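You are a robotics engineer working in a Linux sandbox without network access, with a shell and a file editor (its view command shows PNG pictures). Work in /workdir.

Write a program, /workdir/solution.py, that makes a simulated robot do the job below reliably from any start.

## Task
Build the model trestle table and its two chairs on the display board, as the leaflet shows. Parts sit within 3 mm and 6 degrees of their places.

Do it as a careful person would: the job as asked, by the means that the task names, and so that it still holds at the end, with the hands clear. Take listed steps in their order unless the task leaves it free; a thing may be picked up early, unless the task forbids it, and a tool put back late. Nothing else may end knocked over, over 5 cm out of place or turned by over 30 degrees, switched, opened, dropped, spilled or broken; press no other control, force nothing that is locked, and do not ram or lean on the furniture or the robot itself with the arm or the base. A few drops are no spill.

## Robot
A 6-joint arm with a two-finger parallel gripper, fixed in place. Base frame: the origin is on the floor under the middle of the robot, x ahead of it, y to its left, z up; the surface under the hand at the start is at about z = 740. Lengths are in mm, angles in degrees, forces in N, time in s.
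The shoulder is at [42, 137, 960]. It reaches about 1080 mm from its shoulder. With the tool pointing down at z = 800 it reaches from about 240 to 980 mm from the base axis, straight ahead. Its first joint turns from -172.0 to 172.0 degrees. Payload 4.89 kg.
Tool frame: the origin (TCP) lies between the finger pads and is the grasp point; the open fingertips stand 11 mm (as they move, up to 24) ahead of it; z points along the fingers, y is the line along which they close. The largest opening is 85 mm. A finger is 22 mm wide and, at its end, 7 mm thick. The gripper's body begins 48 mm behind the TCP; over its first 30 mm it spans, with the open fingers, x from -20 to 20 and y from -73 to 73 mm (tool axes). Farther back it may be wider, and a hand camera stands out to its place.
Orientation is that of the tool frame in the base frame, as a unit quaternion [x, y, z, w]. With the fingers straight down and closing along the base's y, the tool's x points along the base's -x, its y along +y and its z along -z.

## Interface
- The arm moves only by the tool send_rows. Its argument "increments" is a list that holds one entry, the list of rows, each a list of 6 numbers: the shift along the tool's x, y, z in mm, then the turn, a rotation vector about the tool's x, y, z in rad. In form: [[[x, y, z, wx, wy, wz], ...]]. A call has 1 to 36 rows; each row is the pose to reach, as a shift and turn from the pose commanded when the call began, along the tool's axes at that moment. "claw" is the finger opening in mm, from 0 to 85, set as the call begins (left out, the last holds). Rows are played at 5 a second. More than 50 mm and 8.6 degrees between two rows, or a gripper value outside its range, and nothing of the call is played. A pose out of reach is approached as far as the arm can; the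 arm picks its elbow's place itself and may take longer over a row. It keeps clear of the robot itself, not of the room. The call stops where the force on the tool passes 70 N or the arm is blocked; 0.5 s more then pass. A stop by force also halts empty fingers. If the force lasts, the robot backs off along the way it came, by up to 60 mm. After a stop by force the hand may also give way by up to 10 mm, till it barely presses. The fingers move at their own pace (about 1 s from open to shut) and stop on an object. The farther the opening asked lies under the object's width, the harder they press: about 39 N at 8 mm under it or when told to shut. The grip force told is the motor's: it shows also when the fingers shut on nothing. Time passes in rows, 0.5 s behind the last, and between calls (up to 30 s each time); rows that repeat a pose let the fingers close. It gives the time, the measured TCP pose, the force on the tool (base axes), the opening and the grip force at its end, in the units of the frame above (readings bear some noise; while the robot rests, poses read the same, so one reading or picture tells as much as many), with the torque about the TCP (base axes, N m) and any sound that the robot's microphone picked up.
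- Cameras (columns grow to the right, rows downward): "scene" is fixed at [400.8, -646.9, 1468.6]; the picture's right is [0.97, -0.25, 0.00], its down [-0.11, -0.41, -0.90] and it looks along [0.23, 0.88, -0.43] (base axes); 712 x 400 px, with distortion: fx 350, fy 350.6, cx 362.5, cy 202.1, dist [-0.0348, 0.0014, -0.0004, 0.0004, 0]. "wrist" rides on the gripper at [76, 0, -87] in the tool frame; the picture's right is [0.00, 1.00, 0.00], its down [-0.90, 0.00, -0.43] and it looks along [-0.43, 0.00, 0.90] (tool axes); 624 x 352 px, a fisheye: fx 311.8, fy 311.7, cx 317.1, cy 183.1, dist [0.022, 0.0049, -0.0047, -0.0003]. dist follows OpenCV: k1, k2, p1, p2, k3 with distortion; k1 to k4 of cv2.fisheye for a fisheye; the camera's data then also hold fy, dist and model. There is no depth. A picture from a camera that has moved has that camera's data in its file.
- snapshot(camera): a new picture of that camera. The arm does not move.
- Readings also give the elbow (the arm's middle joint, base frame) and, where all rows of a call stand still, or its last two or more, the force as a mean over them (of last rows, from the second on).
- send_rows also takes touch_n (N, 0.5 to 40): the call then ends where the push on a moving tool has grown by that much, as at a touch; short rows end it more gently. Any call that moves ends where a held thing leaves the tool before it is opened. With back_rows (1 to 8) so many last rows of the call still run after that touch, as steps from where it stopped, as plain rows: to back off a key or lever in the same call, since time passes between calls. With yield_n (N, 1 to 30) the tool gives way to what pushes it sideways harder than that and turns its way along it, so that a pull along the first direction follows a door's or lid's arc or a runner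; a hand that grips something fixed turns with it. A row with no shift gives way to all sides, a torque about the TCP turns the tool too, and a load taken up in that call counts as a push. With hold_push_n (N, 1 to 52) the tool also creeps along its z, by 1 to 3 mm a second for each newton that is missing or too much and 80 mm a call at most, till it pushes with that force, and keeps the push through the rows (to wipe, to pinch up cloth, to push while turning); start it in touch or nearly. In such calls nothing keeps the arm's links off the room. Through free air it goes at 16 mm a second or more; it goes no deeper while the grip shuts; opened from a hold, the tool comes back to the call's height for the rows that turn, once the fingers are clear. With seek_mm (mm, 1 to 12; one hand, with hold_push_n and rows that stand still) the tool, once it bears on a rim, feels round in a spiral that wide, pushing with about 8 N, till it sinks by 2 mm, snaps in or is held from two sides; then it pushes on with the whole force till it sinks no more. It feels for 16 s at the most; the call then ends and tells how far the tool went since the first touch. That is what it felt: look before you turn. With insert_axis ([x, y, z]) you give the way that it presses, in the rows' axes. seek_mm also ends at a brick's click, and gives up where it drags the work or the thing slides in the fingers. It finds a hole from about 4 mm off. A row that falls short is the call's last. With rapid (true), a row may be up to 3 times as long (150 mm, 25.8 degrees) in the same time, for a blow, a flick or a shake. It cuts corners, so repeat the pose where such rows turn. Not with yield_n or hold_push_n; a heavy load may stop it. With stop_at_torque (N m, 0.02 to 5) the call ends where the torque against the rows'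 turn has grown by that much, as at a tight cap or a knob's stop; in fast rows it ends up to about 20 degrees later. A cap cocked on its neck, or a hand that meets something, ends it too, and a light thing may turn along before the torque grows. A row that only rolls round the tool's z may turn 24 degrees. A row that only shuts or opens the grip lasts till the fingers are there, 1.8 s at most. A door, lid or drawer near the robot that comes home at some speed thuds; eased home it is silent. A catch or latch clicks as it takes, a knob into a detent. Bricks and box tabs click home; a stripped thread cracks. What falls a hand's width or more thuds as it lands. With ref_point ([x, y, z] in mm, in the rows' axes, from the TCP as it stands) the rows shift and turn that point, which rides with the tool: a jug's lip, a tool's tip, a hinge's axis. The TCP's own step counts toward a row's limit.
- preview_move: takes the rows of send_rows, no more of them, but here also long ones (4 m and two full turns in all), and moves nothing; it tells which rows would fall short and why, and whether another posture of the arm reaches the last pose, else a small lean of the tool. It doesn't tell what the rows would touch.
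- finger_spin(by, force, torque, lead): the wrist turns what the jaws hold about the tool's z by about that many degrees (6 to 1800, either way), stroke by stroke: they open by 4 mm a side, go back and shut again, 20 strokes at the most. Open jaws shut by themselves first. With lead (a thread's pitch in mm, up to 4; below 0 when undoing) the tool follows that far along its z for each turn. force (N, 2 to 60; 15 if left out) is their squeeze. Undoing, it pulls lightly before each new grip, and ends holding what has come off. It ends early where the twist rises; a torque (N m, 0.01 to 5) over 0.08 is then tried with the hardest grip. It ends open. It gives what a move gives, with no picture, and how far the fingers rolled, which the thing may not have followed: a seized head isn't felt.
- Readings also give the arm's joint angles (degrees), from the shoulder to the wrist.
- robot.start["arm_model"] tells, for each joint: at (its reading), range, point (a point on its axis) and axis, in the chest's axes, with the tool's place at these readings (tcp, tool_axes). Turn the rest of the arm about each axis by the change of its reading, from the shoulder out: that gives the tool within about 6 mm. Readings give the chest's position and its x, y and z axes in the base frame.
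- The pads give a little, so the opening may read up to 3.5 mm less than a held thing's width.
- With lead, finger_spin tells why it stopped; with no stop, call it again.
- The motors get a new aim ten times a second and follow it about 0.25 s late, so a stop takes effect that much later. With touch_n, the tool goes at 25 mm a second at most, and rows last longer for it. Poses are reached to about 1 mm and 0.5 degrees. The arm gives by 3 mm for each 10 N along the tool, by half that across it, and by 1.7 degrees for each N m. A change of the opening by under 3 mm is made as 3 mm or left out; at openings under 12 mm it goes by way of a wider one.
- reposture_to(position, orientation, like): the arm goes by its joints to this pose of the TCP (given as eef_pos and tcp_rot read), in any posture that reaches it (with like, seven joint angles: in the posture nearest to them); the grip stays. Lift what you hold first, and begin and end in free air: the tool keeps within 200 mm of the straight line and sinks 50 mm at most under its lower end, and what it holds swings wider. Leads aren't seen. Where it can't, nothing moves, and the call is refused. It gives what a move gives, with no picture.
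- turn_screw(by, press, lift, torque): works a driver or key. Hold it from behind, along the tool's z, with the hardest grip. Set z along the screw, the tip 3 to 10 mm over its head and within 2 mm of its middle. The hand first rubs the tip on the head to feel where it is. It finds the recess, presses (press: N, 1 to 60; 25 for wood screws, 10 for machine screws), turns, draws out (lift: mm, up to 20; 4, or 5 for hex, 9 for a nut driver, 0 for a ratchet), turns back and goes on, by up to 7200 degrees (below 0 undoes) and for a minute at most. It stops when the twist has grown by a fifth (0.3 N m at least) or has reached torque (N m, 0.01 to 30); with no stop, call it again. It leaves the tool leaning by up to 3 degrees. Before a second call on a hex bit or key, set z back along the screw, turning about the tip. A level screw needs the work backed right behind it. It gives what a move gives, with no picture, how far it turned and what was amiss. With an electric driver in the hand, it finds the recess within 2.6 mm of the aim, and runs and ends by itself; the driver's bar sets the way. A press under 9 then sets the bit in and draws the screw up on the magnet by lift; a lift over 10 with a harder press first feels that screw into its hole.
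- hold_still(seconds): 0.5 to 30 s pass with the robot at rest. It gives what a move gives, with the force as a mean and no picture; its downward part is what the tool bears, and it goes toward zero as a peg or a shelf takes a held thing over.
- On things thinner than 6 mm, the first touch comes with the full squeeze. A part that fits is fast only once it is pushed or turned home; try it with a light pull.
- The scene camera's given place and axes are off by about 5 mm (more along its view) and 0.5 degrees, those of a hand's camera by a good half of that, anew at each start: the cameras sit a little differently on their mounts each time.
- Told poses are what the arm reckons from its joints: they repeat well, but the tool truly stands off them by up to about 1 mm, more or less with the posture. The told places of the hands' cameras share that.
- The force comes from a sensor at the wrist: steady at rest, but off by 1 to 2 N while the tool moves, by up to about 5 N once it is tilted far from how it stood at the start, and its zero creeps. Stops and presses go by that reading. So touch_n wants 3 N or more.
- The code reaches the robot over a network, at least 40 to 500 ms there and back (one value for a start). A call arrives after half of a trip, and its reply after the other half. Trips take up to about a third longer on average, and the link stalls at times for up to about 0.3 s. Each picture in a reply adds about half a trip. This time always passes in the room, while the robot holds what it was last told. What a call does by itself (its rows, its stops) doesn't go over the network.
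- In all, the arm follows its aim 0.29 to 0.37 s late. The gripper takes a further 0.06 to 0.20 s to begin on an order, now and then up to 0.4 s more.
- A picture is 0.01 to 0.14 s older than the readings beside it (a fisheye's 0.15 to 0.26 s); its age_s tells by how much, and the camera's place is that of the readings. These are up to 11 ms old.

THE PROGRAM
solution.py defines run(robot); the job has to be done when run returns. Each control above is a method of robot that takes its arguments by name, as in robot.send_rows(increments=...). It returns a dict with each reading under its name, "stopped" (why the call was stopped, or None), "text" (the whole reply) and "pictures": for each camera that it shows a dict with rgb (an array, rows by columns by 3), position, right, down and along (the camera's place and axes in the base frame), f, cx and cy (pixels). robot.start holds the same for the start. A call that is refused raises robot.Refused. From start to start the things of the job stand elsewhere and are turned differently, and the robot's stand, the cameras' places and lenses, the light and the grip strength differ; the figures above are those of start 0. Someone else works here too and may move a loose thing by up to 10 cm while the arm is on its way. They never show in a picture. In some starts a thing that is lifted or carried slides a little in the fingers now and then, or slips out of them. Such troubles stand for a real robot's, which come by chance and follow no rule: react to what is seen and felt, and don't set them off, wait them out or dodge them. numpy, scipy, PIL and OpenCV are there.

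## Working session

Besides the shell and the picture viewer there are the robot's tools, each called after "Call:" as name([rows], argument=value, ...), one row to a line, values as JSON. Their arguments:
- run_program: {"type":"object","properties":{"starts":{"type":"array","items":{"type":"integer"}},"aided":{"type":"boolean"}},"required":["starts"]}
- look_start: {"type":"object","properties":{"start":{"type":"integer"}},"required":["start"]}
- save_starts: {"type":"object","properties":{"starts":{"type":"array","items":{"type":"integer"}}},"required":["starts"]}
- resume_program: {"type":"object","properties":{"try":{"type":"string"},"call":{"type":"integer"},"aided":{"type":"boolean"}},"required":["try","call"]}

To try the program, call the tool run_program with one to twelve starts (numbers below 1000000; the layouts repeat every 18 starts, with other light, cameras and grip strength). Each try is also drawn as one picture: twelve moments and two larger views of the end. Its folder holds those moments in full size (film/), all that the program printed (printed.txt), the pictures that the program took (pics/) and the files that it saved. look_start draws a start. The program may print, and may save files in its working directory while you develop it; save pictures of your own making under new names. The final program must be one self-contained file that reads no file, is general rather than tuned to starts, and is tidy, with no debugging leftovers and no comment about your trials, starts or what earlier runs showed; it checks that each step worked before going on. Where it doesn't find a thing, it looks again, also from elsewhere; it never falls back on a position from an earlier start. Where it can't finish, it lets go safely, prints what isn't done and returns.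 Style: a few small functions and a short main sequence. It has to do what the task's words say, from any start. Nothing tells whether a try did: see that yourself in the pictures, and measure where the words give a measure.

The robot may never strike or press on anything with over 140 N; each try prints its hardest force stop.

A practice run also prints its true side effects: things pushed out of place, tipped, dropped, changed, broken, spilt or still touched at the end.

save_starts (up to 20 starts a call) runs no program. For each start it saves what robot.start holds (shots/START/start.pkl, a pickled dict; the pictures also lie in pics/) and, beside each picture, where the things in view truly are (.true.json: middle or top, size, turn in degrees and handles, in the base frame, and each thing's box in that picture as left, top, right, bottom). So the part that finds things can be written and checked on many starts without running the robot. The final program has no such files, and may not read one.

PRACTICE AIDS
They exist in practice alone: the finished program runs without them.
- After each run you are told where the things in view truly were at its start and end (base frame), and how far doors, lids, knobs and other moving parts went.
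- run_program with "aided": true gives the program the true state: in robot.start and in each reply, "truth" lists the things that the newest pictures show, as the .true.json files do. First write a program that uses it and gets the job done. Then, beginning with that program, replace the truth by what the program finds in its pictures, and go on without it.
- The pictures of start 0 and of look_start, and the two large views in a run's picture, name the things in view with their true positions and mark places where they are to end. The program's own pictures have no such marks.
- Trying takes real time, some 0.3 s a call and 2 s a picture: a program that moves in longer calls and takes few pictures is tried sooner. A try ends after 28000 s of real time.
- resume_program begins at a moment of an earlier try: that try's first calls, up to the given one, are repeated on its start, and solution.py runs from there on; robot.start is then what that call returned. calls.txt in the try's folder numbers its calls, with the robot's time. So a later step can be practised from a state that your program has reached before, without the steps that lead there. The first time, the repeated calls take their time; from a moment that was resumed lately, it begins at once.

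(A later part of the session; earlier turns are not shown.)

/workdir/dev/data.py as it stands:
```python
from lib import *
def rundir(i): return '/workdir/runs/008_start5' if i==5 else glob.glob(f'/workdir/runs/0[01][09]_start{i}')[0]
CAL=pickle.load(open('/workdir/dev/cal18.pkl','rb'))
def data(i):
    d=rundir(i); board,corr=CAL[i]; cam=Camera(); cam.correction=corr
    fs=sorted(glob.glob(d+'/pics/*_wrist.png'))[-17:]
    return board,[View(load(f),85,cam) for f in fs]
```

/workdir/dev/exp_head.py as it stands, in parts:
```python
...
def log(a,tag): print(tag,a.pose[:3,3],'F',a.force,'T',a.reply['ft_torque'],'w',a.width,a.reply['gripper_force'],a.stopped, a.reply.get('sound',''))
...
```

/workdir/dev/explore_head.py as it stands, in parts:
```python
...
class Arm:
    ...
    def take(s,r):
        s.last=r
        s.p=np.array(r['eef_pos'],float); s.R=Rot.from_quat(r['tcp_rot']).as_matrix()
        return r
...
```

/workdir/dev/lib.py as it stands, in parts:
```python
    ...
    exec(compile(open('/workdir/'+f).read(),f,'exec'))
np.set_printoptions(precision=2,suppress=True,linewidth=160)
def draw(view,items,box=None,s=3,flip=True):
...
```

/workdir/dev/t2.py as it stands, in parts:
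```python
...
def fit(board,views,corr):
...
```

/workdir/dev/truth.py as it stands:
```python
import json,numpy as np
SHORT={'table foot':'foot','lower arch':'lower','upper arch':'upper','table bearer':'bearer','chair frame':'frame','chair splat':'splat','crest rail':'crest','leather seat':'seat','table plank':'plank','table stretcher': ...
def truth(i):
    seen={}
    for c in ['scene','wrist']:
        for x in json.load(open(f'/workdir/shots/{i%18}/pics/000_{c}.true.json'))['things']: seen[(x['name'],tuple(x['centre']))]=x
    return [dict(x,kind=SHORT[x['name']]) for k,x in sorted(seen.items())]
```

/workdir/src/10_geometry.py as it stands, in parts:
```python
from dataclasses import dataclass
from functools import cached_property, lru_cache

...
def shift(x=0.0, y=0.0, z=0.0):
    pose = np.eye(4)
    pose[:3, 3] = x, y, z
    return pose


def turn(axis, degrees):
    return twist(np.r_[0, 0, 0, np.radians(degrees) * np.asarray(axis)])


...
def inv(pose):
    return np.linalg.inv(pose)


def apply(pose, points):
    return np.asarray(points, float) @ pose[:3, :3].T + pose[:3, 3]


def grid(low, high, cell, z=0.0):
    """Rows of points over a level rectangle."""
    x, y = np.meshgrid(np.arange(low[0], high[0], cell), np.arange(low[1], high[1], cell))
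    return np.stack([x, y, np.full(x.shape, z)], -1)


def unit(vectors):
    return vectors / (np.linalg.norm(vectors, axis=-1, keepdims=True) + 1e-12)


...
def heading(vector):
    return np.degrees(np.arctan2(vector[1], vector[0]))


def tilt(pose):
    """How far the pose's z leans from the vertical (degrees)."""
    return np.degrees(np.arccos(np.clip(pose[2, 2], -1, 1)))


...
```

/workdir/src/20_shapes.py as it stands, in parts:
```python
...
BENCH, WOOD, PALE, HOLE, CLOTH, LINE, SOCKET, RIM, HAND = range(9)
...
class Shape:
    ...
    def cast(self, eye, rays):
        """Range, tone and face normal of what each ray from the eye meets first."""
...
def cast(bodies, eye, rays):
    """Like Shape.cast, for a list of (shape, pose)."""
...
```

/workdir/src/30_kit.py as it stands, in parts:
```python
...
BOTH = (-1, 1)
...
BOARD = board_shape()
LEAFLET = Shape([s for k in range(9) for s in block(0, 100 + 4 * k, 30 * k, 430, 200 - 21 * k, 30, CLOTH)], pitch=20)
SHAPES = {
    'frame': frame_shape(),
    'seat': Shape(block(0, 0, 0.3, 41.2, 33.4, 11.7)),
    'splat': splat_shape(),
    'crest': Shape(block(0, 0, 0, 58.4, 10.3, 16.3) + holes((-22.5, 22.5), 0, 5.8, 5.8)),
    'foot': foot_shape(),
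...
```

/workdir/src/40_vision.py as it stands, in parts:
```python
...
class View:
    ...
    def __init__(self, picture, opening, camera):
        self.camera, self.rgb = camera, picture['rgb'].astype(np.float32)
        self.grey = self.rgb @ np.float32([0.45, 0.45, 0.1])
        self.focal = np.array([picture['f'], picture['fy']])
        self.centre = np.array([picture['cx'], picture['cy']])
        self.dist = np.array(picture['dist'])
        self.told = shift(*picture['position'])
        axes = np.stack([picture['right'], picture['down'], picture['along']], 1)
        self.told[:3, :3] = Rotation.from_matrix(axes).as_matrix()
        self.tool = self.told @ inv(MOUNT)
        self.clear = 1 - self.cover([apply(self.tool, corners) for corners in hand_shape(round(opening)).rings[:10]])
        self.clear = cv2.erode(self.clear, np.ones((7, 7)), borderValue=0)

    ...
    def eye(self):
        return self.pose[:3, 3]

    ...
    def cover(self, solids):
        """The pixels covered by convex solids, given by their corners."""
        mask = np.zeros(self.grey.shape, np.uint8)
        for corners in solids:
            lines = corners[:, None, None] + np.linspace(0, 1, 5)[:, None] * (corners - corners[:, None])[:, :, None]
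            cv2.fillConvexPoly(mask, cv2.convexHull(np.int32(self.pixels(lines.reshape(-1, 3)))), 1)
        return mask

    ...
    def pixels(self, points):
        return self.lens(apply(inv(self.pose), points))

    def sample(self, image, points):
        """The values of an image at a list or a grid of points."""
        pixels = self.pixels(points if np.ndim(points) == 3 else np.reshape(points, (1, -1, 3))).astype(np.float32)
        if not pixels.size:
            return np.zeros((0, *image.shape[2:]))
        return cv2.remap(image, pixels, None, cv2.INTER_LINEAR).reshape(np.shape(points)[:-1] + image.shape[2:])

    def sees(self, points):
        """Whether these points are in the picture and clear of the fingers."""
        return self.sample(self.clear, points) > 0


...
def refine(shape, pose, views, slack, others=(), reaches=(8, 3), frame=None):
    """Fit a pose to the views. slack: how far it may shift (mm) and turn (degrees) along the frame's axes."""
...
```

View /tmp/o.png

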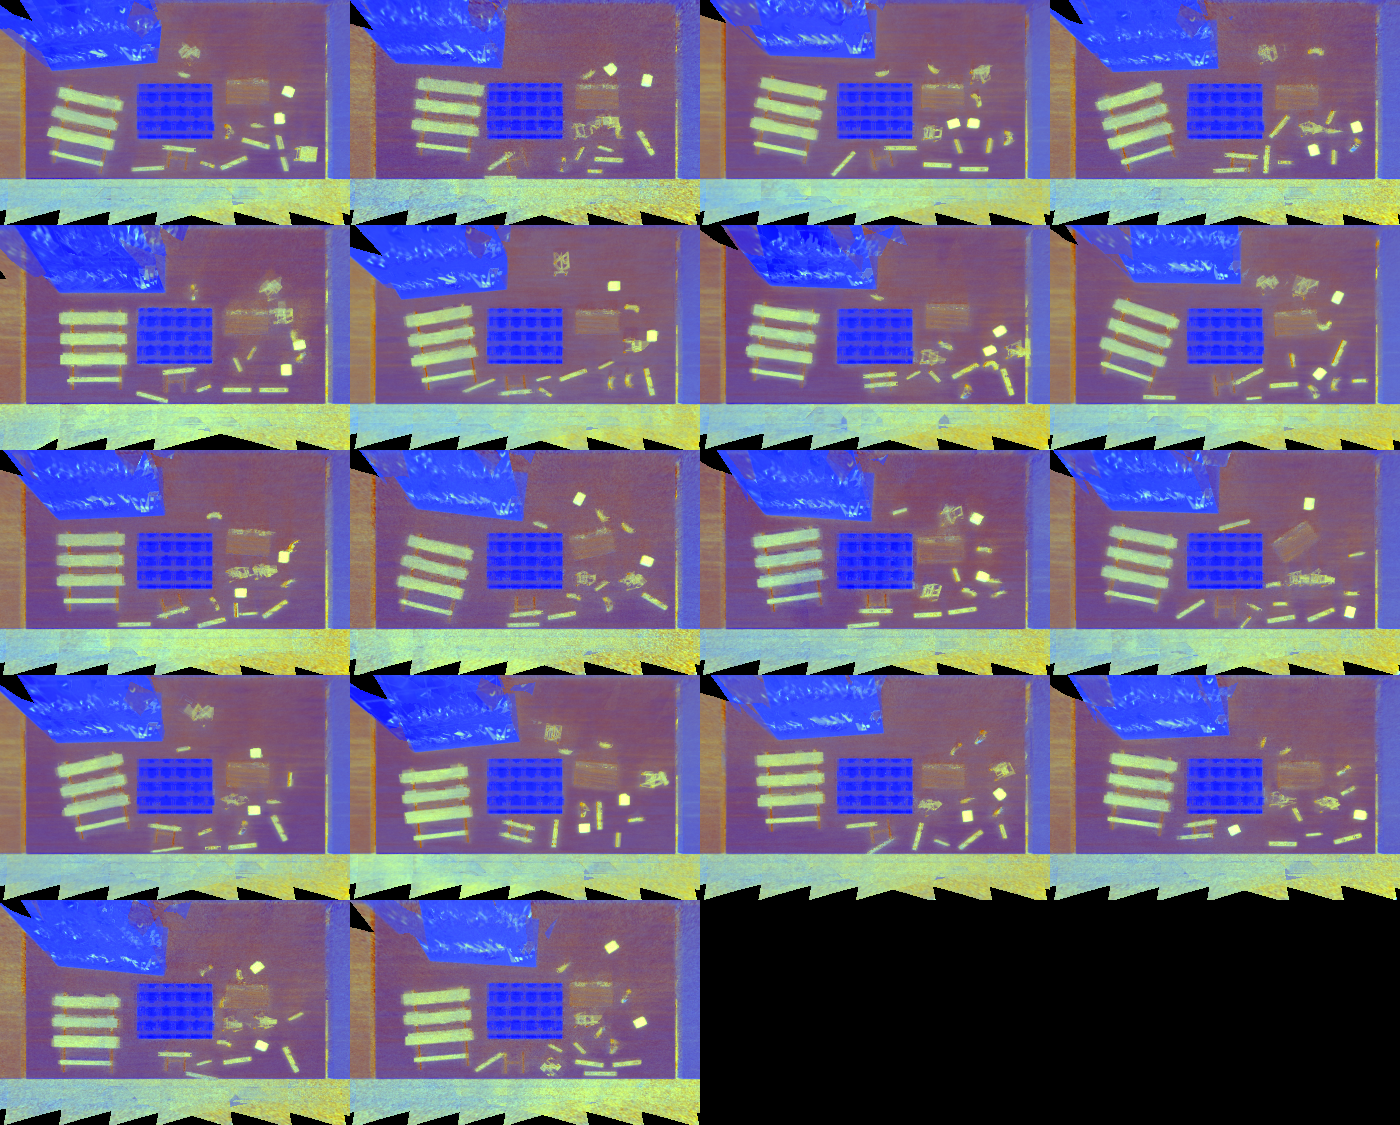

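```bash
cd /workdir && cat > src/65_scene.py <<'E'


# ---------------------------------------------------------------- the bench and what lies on it

PLAN = grid((-720, -440), (720, 440), 4)      # the bench's plane round the board, in the board's frame


@dataclass(eq=False)
class Part:
    kind: str
    pose: np.ndarray
    score: float = 0.0
    built: bool = False

    @property
    def shape(self):
        return SHAPES[self.kind]

    @property
    def middle(self):
        return apply(self.pose, self.shape.middle)


def mosaic(views, points, image_of):
    """The median, over the views that see them, of an image's values at a grid of points."""
    layers = [np.ma.array(values, mask=np.broadcast_to(~view.sees(points).T, values.T.shape).T)
              for view in views for values in [view.sample(image_of(view), points)]]
    return np.ma.median(np.ma.stack(layers), 0).filled(np.nan)


def stretch_round(flags, middle):
    """The first and last index of the run of true flags about the middle."""
    gaps = np.r_[-1, np.nonzero(~flags)[0], len(flags)]
    return gaps[gaps < middle].max() + 1, gaps[gaps > middle].min() - 1


class Scene:
    """The board, the bench's outline, the leaflet, the parts and whatever else the fingers have met."""

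    def __init__(self, board, views):
        self.board, self.parts, self.fixtures = board, [], [(BOARD, board)]
        hues = mosaic(views, apply(board, PLAN), lambda view: view.hues)
        beside = (abs(PLAN[..., :2]) < [450, 220]).all(2) & (hues[..., 1] < -0.2)
        views[0].camera.tint = np.median(hues[beside], 0)
        hues -= views[0].camera.tint
        bare = (abs(hues) < [0.05, 0.09]).all(2)
        (left, right), (front, back) = (stretch_round(bare.mean(k) > 0.12, bare.shape[1 - k] // 2) for k in (0, 1))
        self.low, self.high = PLAN[front, left, :2], PLAN[back, right, :2]
        on_bench = ((PLAN[..., :2] > self.low + 8) & (PLAN[..., :2] < self.high - 8)).all(2)
        self.add_leaflet(on_bench & (hues[..., 1] > 0.22) & (abs(PLAN[..., :2]) > BOARD.high[:2] + 20).any(2))

    def add_leaflet(self, white):
        """It stands behind the board and leans back from its lower edge."""
        white = cv2.morphologyEx(np.uint8(white), cv2.MORPH_OPEN, np.ones((3, 3)))
        labels = cv2.connectedComponents(white)[1]
        sizes = np.bincount(labels.ravel(), white.ravel())
        if sizes.max() > 500:
            points = PLAN[labels == sizes.argmax()]
            left, right = (points[np.argmin(points @ [0.45 * side, 1, 0])] for side in (1, -1))
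            self.fixtures.append((LEAFLET, self.board @ shift(*(left + right) / 2) @ turn(Z, heading(right - left))))

    def bodies(self, *without):
        return self.fixtures + [(part.shape, part.pose) for part in self.parts if part not in without]

    def wood(self, view):
        """For each pixel 1 where it shows a part, -1 where it doesn't, and 0 where colour can't tell."""
        if view.wood is None:
            frame = grid(self.low, self.high + 1, 4)
            outline = np.vstack([frame[0], frame[:, -1], frame[-1, ::-1], frame[::-1, 0]])
            known = cv2.fillPoly(0 * view.clear, [np.int32(view.pixels(apply(self.board, outline)))], 1) & view.clear
            known &= 1 - view.cover([apply(pose, shape.corners[[0, 1, 2, 3, -4, -3, -2, -1]])
                                     for shape, pose in self.fixtures if shape is LEAFLET])
            view.wood = np.float32(np.tanh(((view.hues - view.camera.tint) @ [1, 0.45] - 0.075) / 0.04) * known)
        return view.wood


# ---------------------------------------------------------------- finding parts

VOXEL = 3.0


@lru_cache(maxsize=None)
def probes(kind):
    """Forty points in a part's wood, then forty in the air close by."""
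    shape = SHAPES[kind]
    points = np.random.default_rng(0).uniform(shape.low - 8, shape.high + 8, (6000, 3))
    distance = shape.distance(points)[:, shape.tones == WOOD].min(1)
    return np.vstack([points[distance < -1][:40], points[(distance > 4) & (distance < 8)][:80]])


def resting(kind, rotation, level=0.0):
    """The pose of a part turned so, with its middle over the origin and its lowest corner at this level."""
    shape = SHAPES[kind]
    return shift(*-apply(rotation, shape.middle)[:2], level - apply(rotation, shape.corners)[:, 2].min()) @ rotation


def occupancy(scene, views, low, high):
    """Voxels over a rectangle of the bench: toward 1 where all views show wood, toward -1 where any doesn't."""
    volume = []
    for z in np.arange(0, 84, VOXEL):
        points = apply(scene.board, grid(low, high, VOXEL, z))
        values = np.array([view.sample(scene.wood(view), points) for view in views])
        volume.append(np.clip(np.minimum(values, 2.5 * values).sum(0) / (abs(values).sum(0) + 0.3), -1, 1))
    return np.float32(volume)


def guesses(scene, views, low, high, kinds):
    """Parts, in each way that they can lie, where their wood fills occupied voxels and has free ones round it."""
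    volume = occupancy(scene, views, low, high)
    _, rows, columns = volume.shape
    occupied = [np.flatnonzero(layer > 0) for layer in volume]
    for kind in kinds:
        for (rotation, oddness), level in product(RESTS[kind], (0, 4) if kind == 'splat' else (0, 6, 12)):
            rest = resting(kind, rotation, level)
            points = apply(rest, probes(kind))
            points = points[(points[:, 2] > 0.5) & (points[:, 2] < 82)][:80]
            weights = np.r_[np.full(40, 1 / 40), np.full(len(points) - 40, -1 / (len(points) - 40))]
            best, yaws = np.zeros((2, rows * columns), np.float32)
            for yaw in np.linspace(0, 180, int(np.hypot(*points.T[:2]).max() * 0.6), endpoint=False):
                cells = np.int32(np.round(apply(turn(Z, yaw), points) / VOXEL))
                offsets = cells @ [1, columns, rows * columns]
                places = occupied[cells[0, 2]] - cells[0, :2] @ [1, columns]
                places = places[(places >= 0) & (places < best.size)]
                places = places[volume.take(places[:, None] + offsets[1:9], mode='clip').sum(1) > 0]
                scores = volume.take(places[:, None] + offsets, mode='clip') @ weights
                better = scores > best[places]
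                best[places[better]], yaws[places[better]] = scores[better], yaw
            peaks = best == cv2.dilate(best.reshape(rows, columns), np.ones((9, 9))).ravel()
            for place in np.flatnonzero(peaks & (best > 0.75)):
                spot = shift(*low + VOXEL * np.array([place % columns, place // columns]))
                yield Part(kind, scene.board @ spot @ turn(Z, yaws[place]) @ rest, best[place] - oddness)


def likeness(scene, part, views, others):
    """The area (mm2) of unexplained wood, holes and pale pegs that the part accounts for, and its whole area."""
    gain, area, pitch = 0.0, 0.0, 1.4
    for view in views:
        sight = unit(part.middle - view.eye)
        across = unit(np.cross(part.pose[:3, 0] + 1e-6, sight))
        axes = np.array([np.cross(sight, across), across, sight])
        corners = (apply(part.pose, part.shape.corners) - view.eye) @ axes.T
        distance = corners[:, 2].mean()
        corners *= distance / corners[:, 2:]
        rays = unit(grid(corners.min(0), corners.max(0), pitch, distance).reshape(-1, 3) @ axes)
        depth, tone, _ = cast([(part.shape, part.pose)], view.eye, rays)
        rays, depth, tone = (a[tone != BENCH] for a in (rays, depth, tone))
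        other_depth, other_tone, _ = cast(others, view.eye, rays)
        wood, grey = (view.sample(image, view.eye + rays) for image in (scene.wood(view), view.grey))
        shown = (depth < other_depth) & (wood != 0)
        if (shown & (tone == WOOD)).any():
            darkness = np.log((np.median(grey[shown & (tone == WOOD)]) + 5) / (grey + 5))
            wood = np.where(other_tone == WOOD, np.minimum(wood, 0), wood)
            worth = np.select([tone == PALE, tone == HOLE], [np.minimum(-wood, 0), 1 + 8 * (darkness.clip(0, 0.8) - 0.4)], wood)
            gain, area = gain + worth[shown].sum(), area + shown.sum()
    return np.array([gain, area]) * pitch ** 2 / len(views)


def nearest_views(views, point, count=4):
    return sorted((view for view in views if view.sees(point)), key=lambda view: np.linalg.norm(view.eye - point))[:count]


def best_fit(scene, rivals, views, others):
    """Of several readings of one thing the one that the pictures bear out best, fitted; None if none does."""
    rivals = sorted(rivals, key=lambda part: -likeness(scene, part, views, others)[0] * (1 + part.score))[:5]
    fits = []
    for rival in rivals:
        pose, quality = refine(rival.shape, rival.pose, views, (4, 4, 4, 4, 6, 6), others, (6, 3))
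        for twin in [Part(rival.kind, pose @ flip, quality) for flip in LOOKALIKES.get(rival.kind, [np.eye(4)])]:
            gain, area = likeness(scene, twin, views, others)
            print('     ', twin.kind, round(tilt(twin.pose)), round(rival.score, 2), round(gain), round(area), round(quality, 2)) if DEBUG else 0
            if gain > max(150, 0.35 * area) and quality > 0.2:
                fits.append((gain * (0.5 + quality), twin))
    return max(fits, key=lambda fit: fit[0], default=(0, None))[1]


def detect(scene, views, low, high, kinds, others):
    """The parts that the views show within a rectangle of the bench, apart from the others that are known."""
    pool, found = sorted(guesses(scene, views, low, high, kinds), key=lambda part: -part.score), []
    while pool:
        lead = pool[0]
        rivals = [part for part in pool if overlap(lead, part)][:14]
        near = nearest_views(views, lead.middle)
        part = best_fit(scene, rivals, near, others + [(part.shape, part.pose) for part in found]) if near else None
        print('  ->', part and (part.kind, part.middle.round())) if DEBUG else 0
        found += [part] if part else []
        pool = [rest for rest in pool[1:] if not (overlap(part, rest) if part else rest in rivals)]
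    return found


def overlap(a, b):
    """Whether one part's middle lies in the other's box."""
    return any((abs(apply(inv(p.pose), q.middle) - p.shape.middle) < p.shape.high - p.shape.middle + 4).all()
               for p, q in ((a, b), (b, a)))
E
cat >> src/30_kit.py <<'E'

# The ways in which each kind can lie, with how unusual they are.
UPRIGHT, ON_SIDE = [(np.eye(4), 0.0)], [(turn(X, 90 * side), 0.1) for side in BOTH]
RESTS = {
    'frame': UPRIGHT + ON_SIDE + [(turn(X, 180), 0.1)] + [(turn(Y, 90 * side), 0.1) for side in BOTH],
    'seat': UPRIGHT,
    'splat': UPRIGHT + ON_SIDE,
    'crest': UPRIGHT + ON_SIDE[:1],
    'foot': UPRIGHT + ON_SIDE,
    'lower': UPRIGHT + ON_SIDE,
    'stretcher': UPRIGHT,
    'upper': UPRIGHT + ON_SIDE + [(turn(Y, 16 * side), 0.1) for side in BOTH],
    'bearer': UPRIGHT + ON_SIDE,
    'plank': UPRIGHT,
}
# Turns that leave a part's outline much the same, so that only its holes tell them apart.
LOOKALIKES = {
    'frame': [turn(Z, 90 * k) for k in range(4)],
    'crest': [np.eye(4), shift(z=16.3) @ turn(X, 180)],
}
E
sed -i 's/^from functools import cached_property, lru_cache/from functools import cached_property, lru_cache\nfrom itertools import product/' src/10_geometry.py
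sed -i 's/self.camera, self.rgb = camera, picture/self.camera, self.wood, self.rgb = camera, None, picture/' src/40_vision.py
sed -i 's/^np.set_printoptions/DEBUG=0\nnp.set_printoptions/' dev/lib.py
cat > dev/t6.py <<'E'
import lib
from data import *
from truth import truth
lib.DEBUG=int(os.environ.get('DEBUG',0))
res={}
for i in map(int,sys.argv[1:]):
    board,views=data(i); views=views[7:]; t=time.time()
    sc=Scene(board,views); t1=time.time()-t
    parts=detect(sc,views,sc.low,sc.high,list(SHAPES),sc.fixtures); sc.parts=parts
    print(i,sc.low,sc.high,[(apply(inv(board),p[:3,3])[:2].round(),round(heading((inv(board)@p)[:3,0]))) for s,p in sc.fixtures[1:]],len(parts),'t',round(t1,1),round(time.time()-t,1), 'minq',round(min(p.score for p in parts),2))
    left=list(parts)
    for x in truth(i):
        p=min(left,key=lambda p:np.linalg.norm(p.middle-x['centre'])); d=np.linalg.norm(p.middle-x['centre'])
        ax=p.pose[:3,1] if x['kind'] in('foot','lower','upper','bearer') else p.pose[:3,0]
        per=360 if x['kind']=='frame' else 180
        dy=(heading(ax)-x['yaw']+per/2)%per-per/2
        if d<15: left.remove(p)
        if d>2.5 or p.kind!=x['kind'] or abs(dy)>4 or abs(tilt(p.pose)-x['tilt'])>6: print('   ',x['kind'],x['centre'],x['tilt'],'->',p.kind,p.middle-x['centre'],'dyaw',round(dy),'tilt',round(tilt(p.pose)),round(p.score,2))
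    if sorted(p.kind for p in left)!=['plank']*3+['stretcher']: print('    extra',[(p.kind,apply(inv(board),p.middle).round(),round(p.score,2)) for p in left])
    pickle.dump([(p.kind,p.pose,p.score) for p in parts],open(f'/tmp/parts{i}.pkl','wb'))
E
cd dev && OMP_NUM_THREADS=1 python -m cProfile -s cumtime t6.py 5 | head -50
```

```text
5 [-600. -260.] [612. 436.] [(array([-286.,  172.]), 5)] 33 t 0.3 95.1 minq 0.2
    frame [772.0, 231.0, 769.0] 0 -> frame [ 1.56 -1.29 -2.18] dyaw -1 tilt 0 0.64
    splat [737.0, 444.0, 776.0] 0 -> seat [160.75  -1.09 -30.74] dyaw 1 tilt 1 0.84
    splat [805.0, 376.0, 776.0] 0 -> seat [ 92.75  66.91 -30.74] dyaw 1 tilt 1 0.84
    seat [864.0, 197.0, 747.0] 0 -> seat [ 1.59 -1.48 -2.35] dyaw 1 tilt 0 0.8
    seat [896.0, 444.0, 747.0] 0 -> seat [ 1.75 -1.09 -1.74] dyaw 1 tilt 1 0.84
    lower [408.0, 337.0, 766.0] 0 -> foot [-90.34  81.5  -15.99] dyaw 80 tilt 94 0.42
    lower [885.0, 328.0, 766.0] 0 -> crest [   4.12 -257.61  -22.55] dyaw -26 tilt 92 0.36
    bearer [241.0, 535.0, 748.0] 90 -> bearer [ 0.69 -0.18 -0.59] dyaw -45 tilt 90 0.67
    bearer [325.0, 419.0, 760.0] 0 -> foot [-7.34 -0.5  -9.99] dyaw 45 tilt 94 0.42
    foot [727.0, 76.0, 750.0] 0 -> foot [ 1.57 -2.28 -1.98] dyaw 1 tilt 3 0.81
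    upper [614.0, 182.0, 759.0] 0 -> crest [ 275.12 -111.61  -15.55] dyaw 51 tilt 92 0.36
    upper [668.0, 141.0, 759.0] 0 -> crest [221.12 -70.61 -15.55] dyaw 46 tilt 92 0.36
    extra [('foot', array([-278., -152.,   20.]), np.float64(0.52)), ('stretcher', array([-305., -159.,   12.]), np.float64(0.48)), ('seat', array([-438.,  -19.,   13.]), np.float64(0.39)), ('seat', array([-450.,   60.,   15.]), np.float64(0.48)), ('seat', array([-424.,  -98.,   14.]), np.float64(0.47)), ('seat', array([-232.,  102.,   12.]), np.float64(0.23)), ('crest', array([-217.,  -49.,   14.]), np.float64(0.24)), ('seat', array([-297.,    3.,   12.]), np.float64(0.21)), ('bearer', array([-308.,  -54.,   13.]), np.float64(0.22)), ('seat', array([-367.,   -9.,   12.]), np.float64(0.2)), ('seat', array([-368.,   75.,   12.]), np.float64(0.28)), ('plank', array([-314.,  -79.,   12.]), np.float64(0.42)), ('foot', array([-264.,   78.,   20.]), np.float64(0.23)), ('seat', array([-390.,   71.,   14.]), np.float64(0.34)), ('seat', array([-336.,   81.,    9.]), np.float64(0.31)), ('lower', array([-398.,  -26.,   16.]), np.float64(0.2)), ('foot', array([-415.,   80.,   15.]), np.float64(0.28)), ('seat', array([-300.,   90.,    9.]), np.float64(0.25)), ('seat', array([-267.,   96.,    9.]), np.float64(0.51)), ('foot', array([-256.,   29.,   15.]), np.float64(0.2)), ('seat', array([-323.,   -0.,   18.]), np.float64(0.22)), ('foot', array([-252.,   -8.,   14.]), np.float64(0.23)), ('crest', array([608., -68.,   4.]), np.float64(0.36))]
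         40511561 function calls (40462745 primitive calls) in 95.883 seconds

   Ordered by: cumulative time

   ncalls  tottime  percall  cumtime  percall filename:lineno(function)
    407/1    0.004    0.000   95.888   95.888 {built-in method builtins.exec}
        1    0.002    0.002   95.888   95.888 t6.py:1(<module>)
        1    0.109    0.109   94.809   94.809 65_scene.py:176(detect)
      176    0.037    0.000   80.173    0.456 65_scene.py:162(best_fit)
      668    0.178    0.000   49.176    0.074 40_vision.py:181(refine)
    24026    7.912    0.000   43.724    0.002 20_shapes.py:93(cast)
     5134    1.583    0.000   36.511    0.007 40_vision.py:103(__init__)
     2458    1.059    0.000   30.934    0.013 65_scene.py:134(likeness)
    44399   12.928    0.000   30.625    0.001 20_shapes.py:76(cast)
73783/39931    0.069    0.000   21.007    0.001 {built-in method builtins.sorted}
     1460    0.013    0.000   16.880    0.012 65_scene.py:164(<lambda>)
  1319643   13.986    0.000   13.986    0.000 {method 'reduce' of 'numpy.ufunc' objects}
     1336    0.484    0.000   11.706    0.009 40_vision.py:166(solve)
   210933    0.118    0.000   10.441    0.000 65_scene.py:190(overlap)
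   229965    0.170    0.000   10.351    0.000 {built-in method builtins.any}
   628270    1.873    0.000   10.172    0.000 65_scene.py:192(<genexpr>)
     5134    1.994    0.000    8.821    0.002 40_vision.py:134(search)
   208533    5.587    0.000    8.383    0.000 40_vision.py:77(lens)
   166855    0.547    0.000    7.460    0.000 40_vision.py:154(moved)
   514392    0.405    0.000    6.542    0.000 10_geometry.py:36(inv)
   514392    2.806    0.000    6.075    0.000 _linalg.py:557(inv)
  1516579    5.405    0.000    5.696    0.000 10_geometry.py:40(apply)
    15402    0.039    0.000    5.139    0.000 40_vision.py:139(<genexpr>)
    41678    0.099    0.000    5.133    0.000 40_vision.py:84(pixels)
    26086    0.267    0.000    5.099    0.000 40_vision.py:87(sample)
    59869    0.054    0.000    5.095    0.000 {method 'max' of 'numpy.ndarray' objects}
    59869    0.028    0.000    5.041    0.000 _methods.py:41(_amax)
    53951    0.045    0.000    5.021    0.000 {method 'min' of 'numpy.ndarray' objects}
    53951    0.024    0.000    4.976    0.000 _methods.py:45(_amin)
    10268    0.099    0.000    4.140    0.000 _interpolation.py:374(map_coordinates)
    44409    0.038    0.000    3.974    0.000 einsumfunc.py:1057(einsum)
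```

```bash
cd /workdir/dev && cat > t7.py <<'E'
from data import *
board,views=data(int(sys.argv[1])); views=views[7:]
sc=Scene(board,views)
V=occupancy(sc,views,sc.low,sc.high)
ims=[cv2.resize(((V[k]+1)*127).astype(np.uint8)[::-1],None,fx=1.6,fy=1.6,interpolation=cv2.INTER_NEAREST)[90:] for k in (1,3,5,8,12,17)]
a=tile(ims,3)
b=tile([((sc.wood(v)+1)*127).astype(np.uint8)[::-1,::-1] for v in views[1:7]],3)
w=min(a.shape[1],b.shape[1]); cv2.imwrite('/tmp/o.png',np.vstack([a[:,:w],b[:,:w]]))
for k in SHAPES: print(k,len(probes(k)),end='; ')
E
python t7.py 5
```

```text
frame 120; seat 120; splat 120; crest 120; foot 120; lower 120; stretcher 120; upper 120; bearer 120; plank 120; 
```

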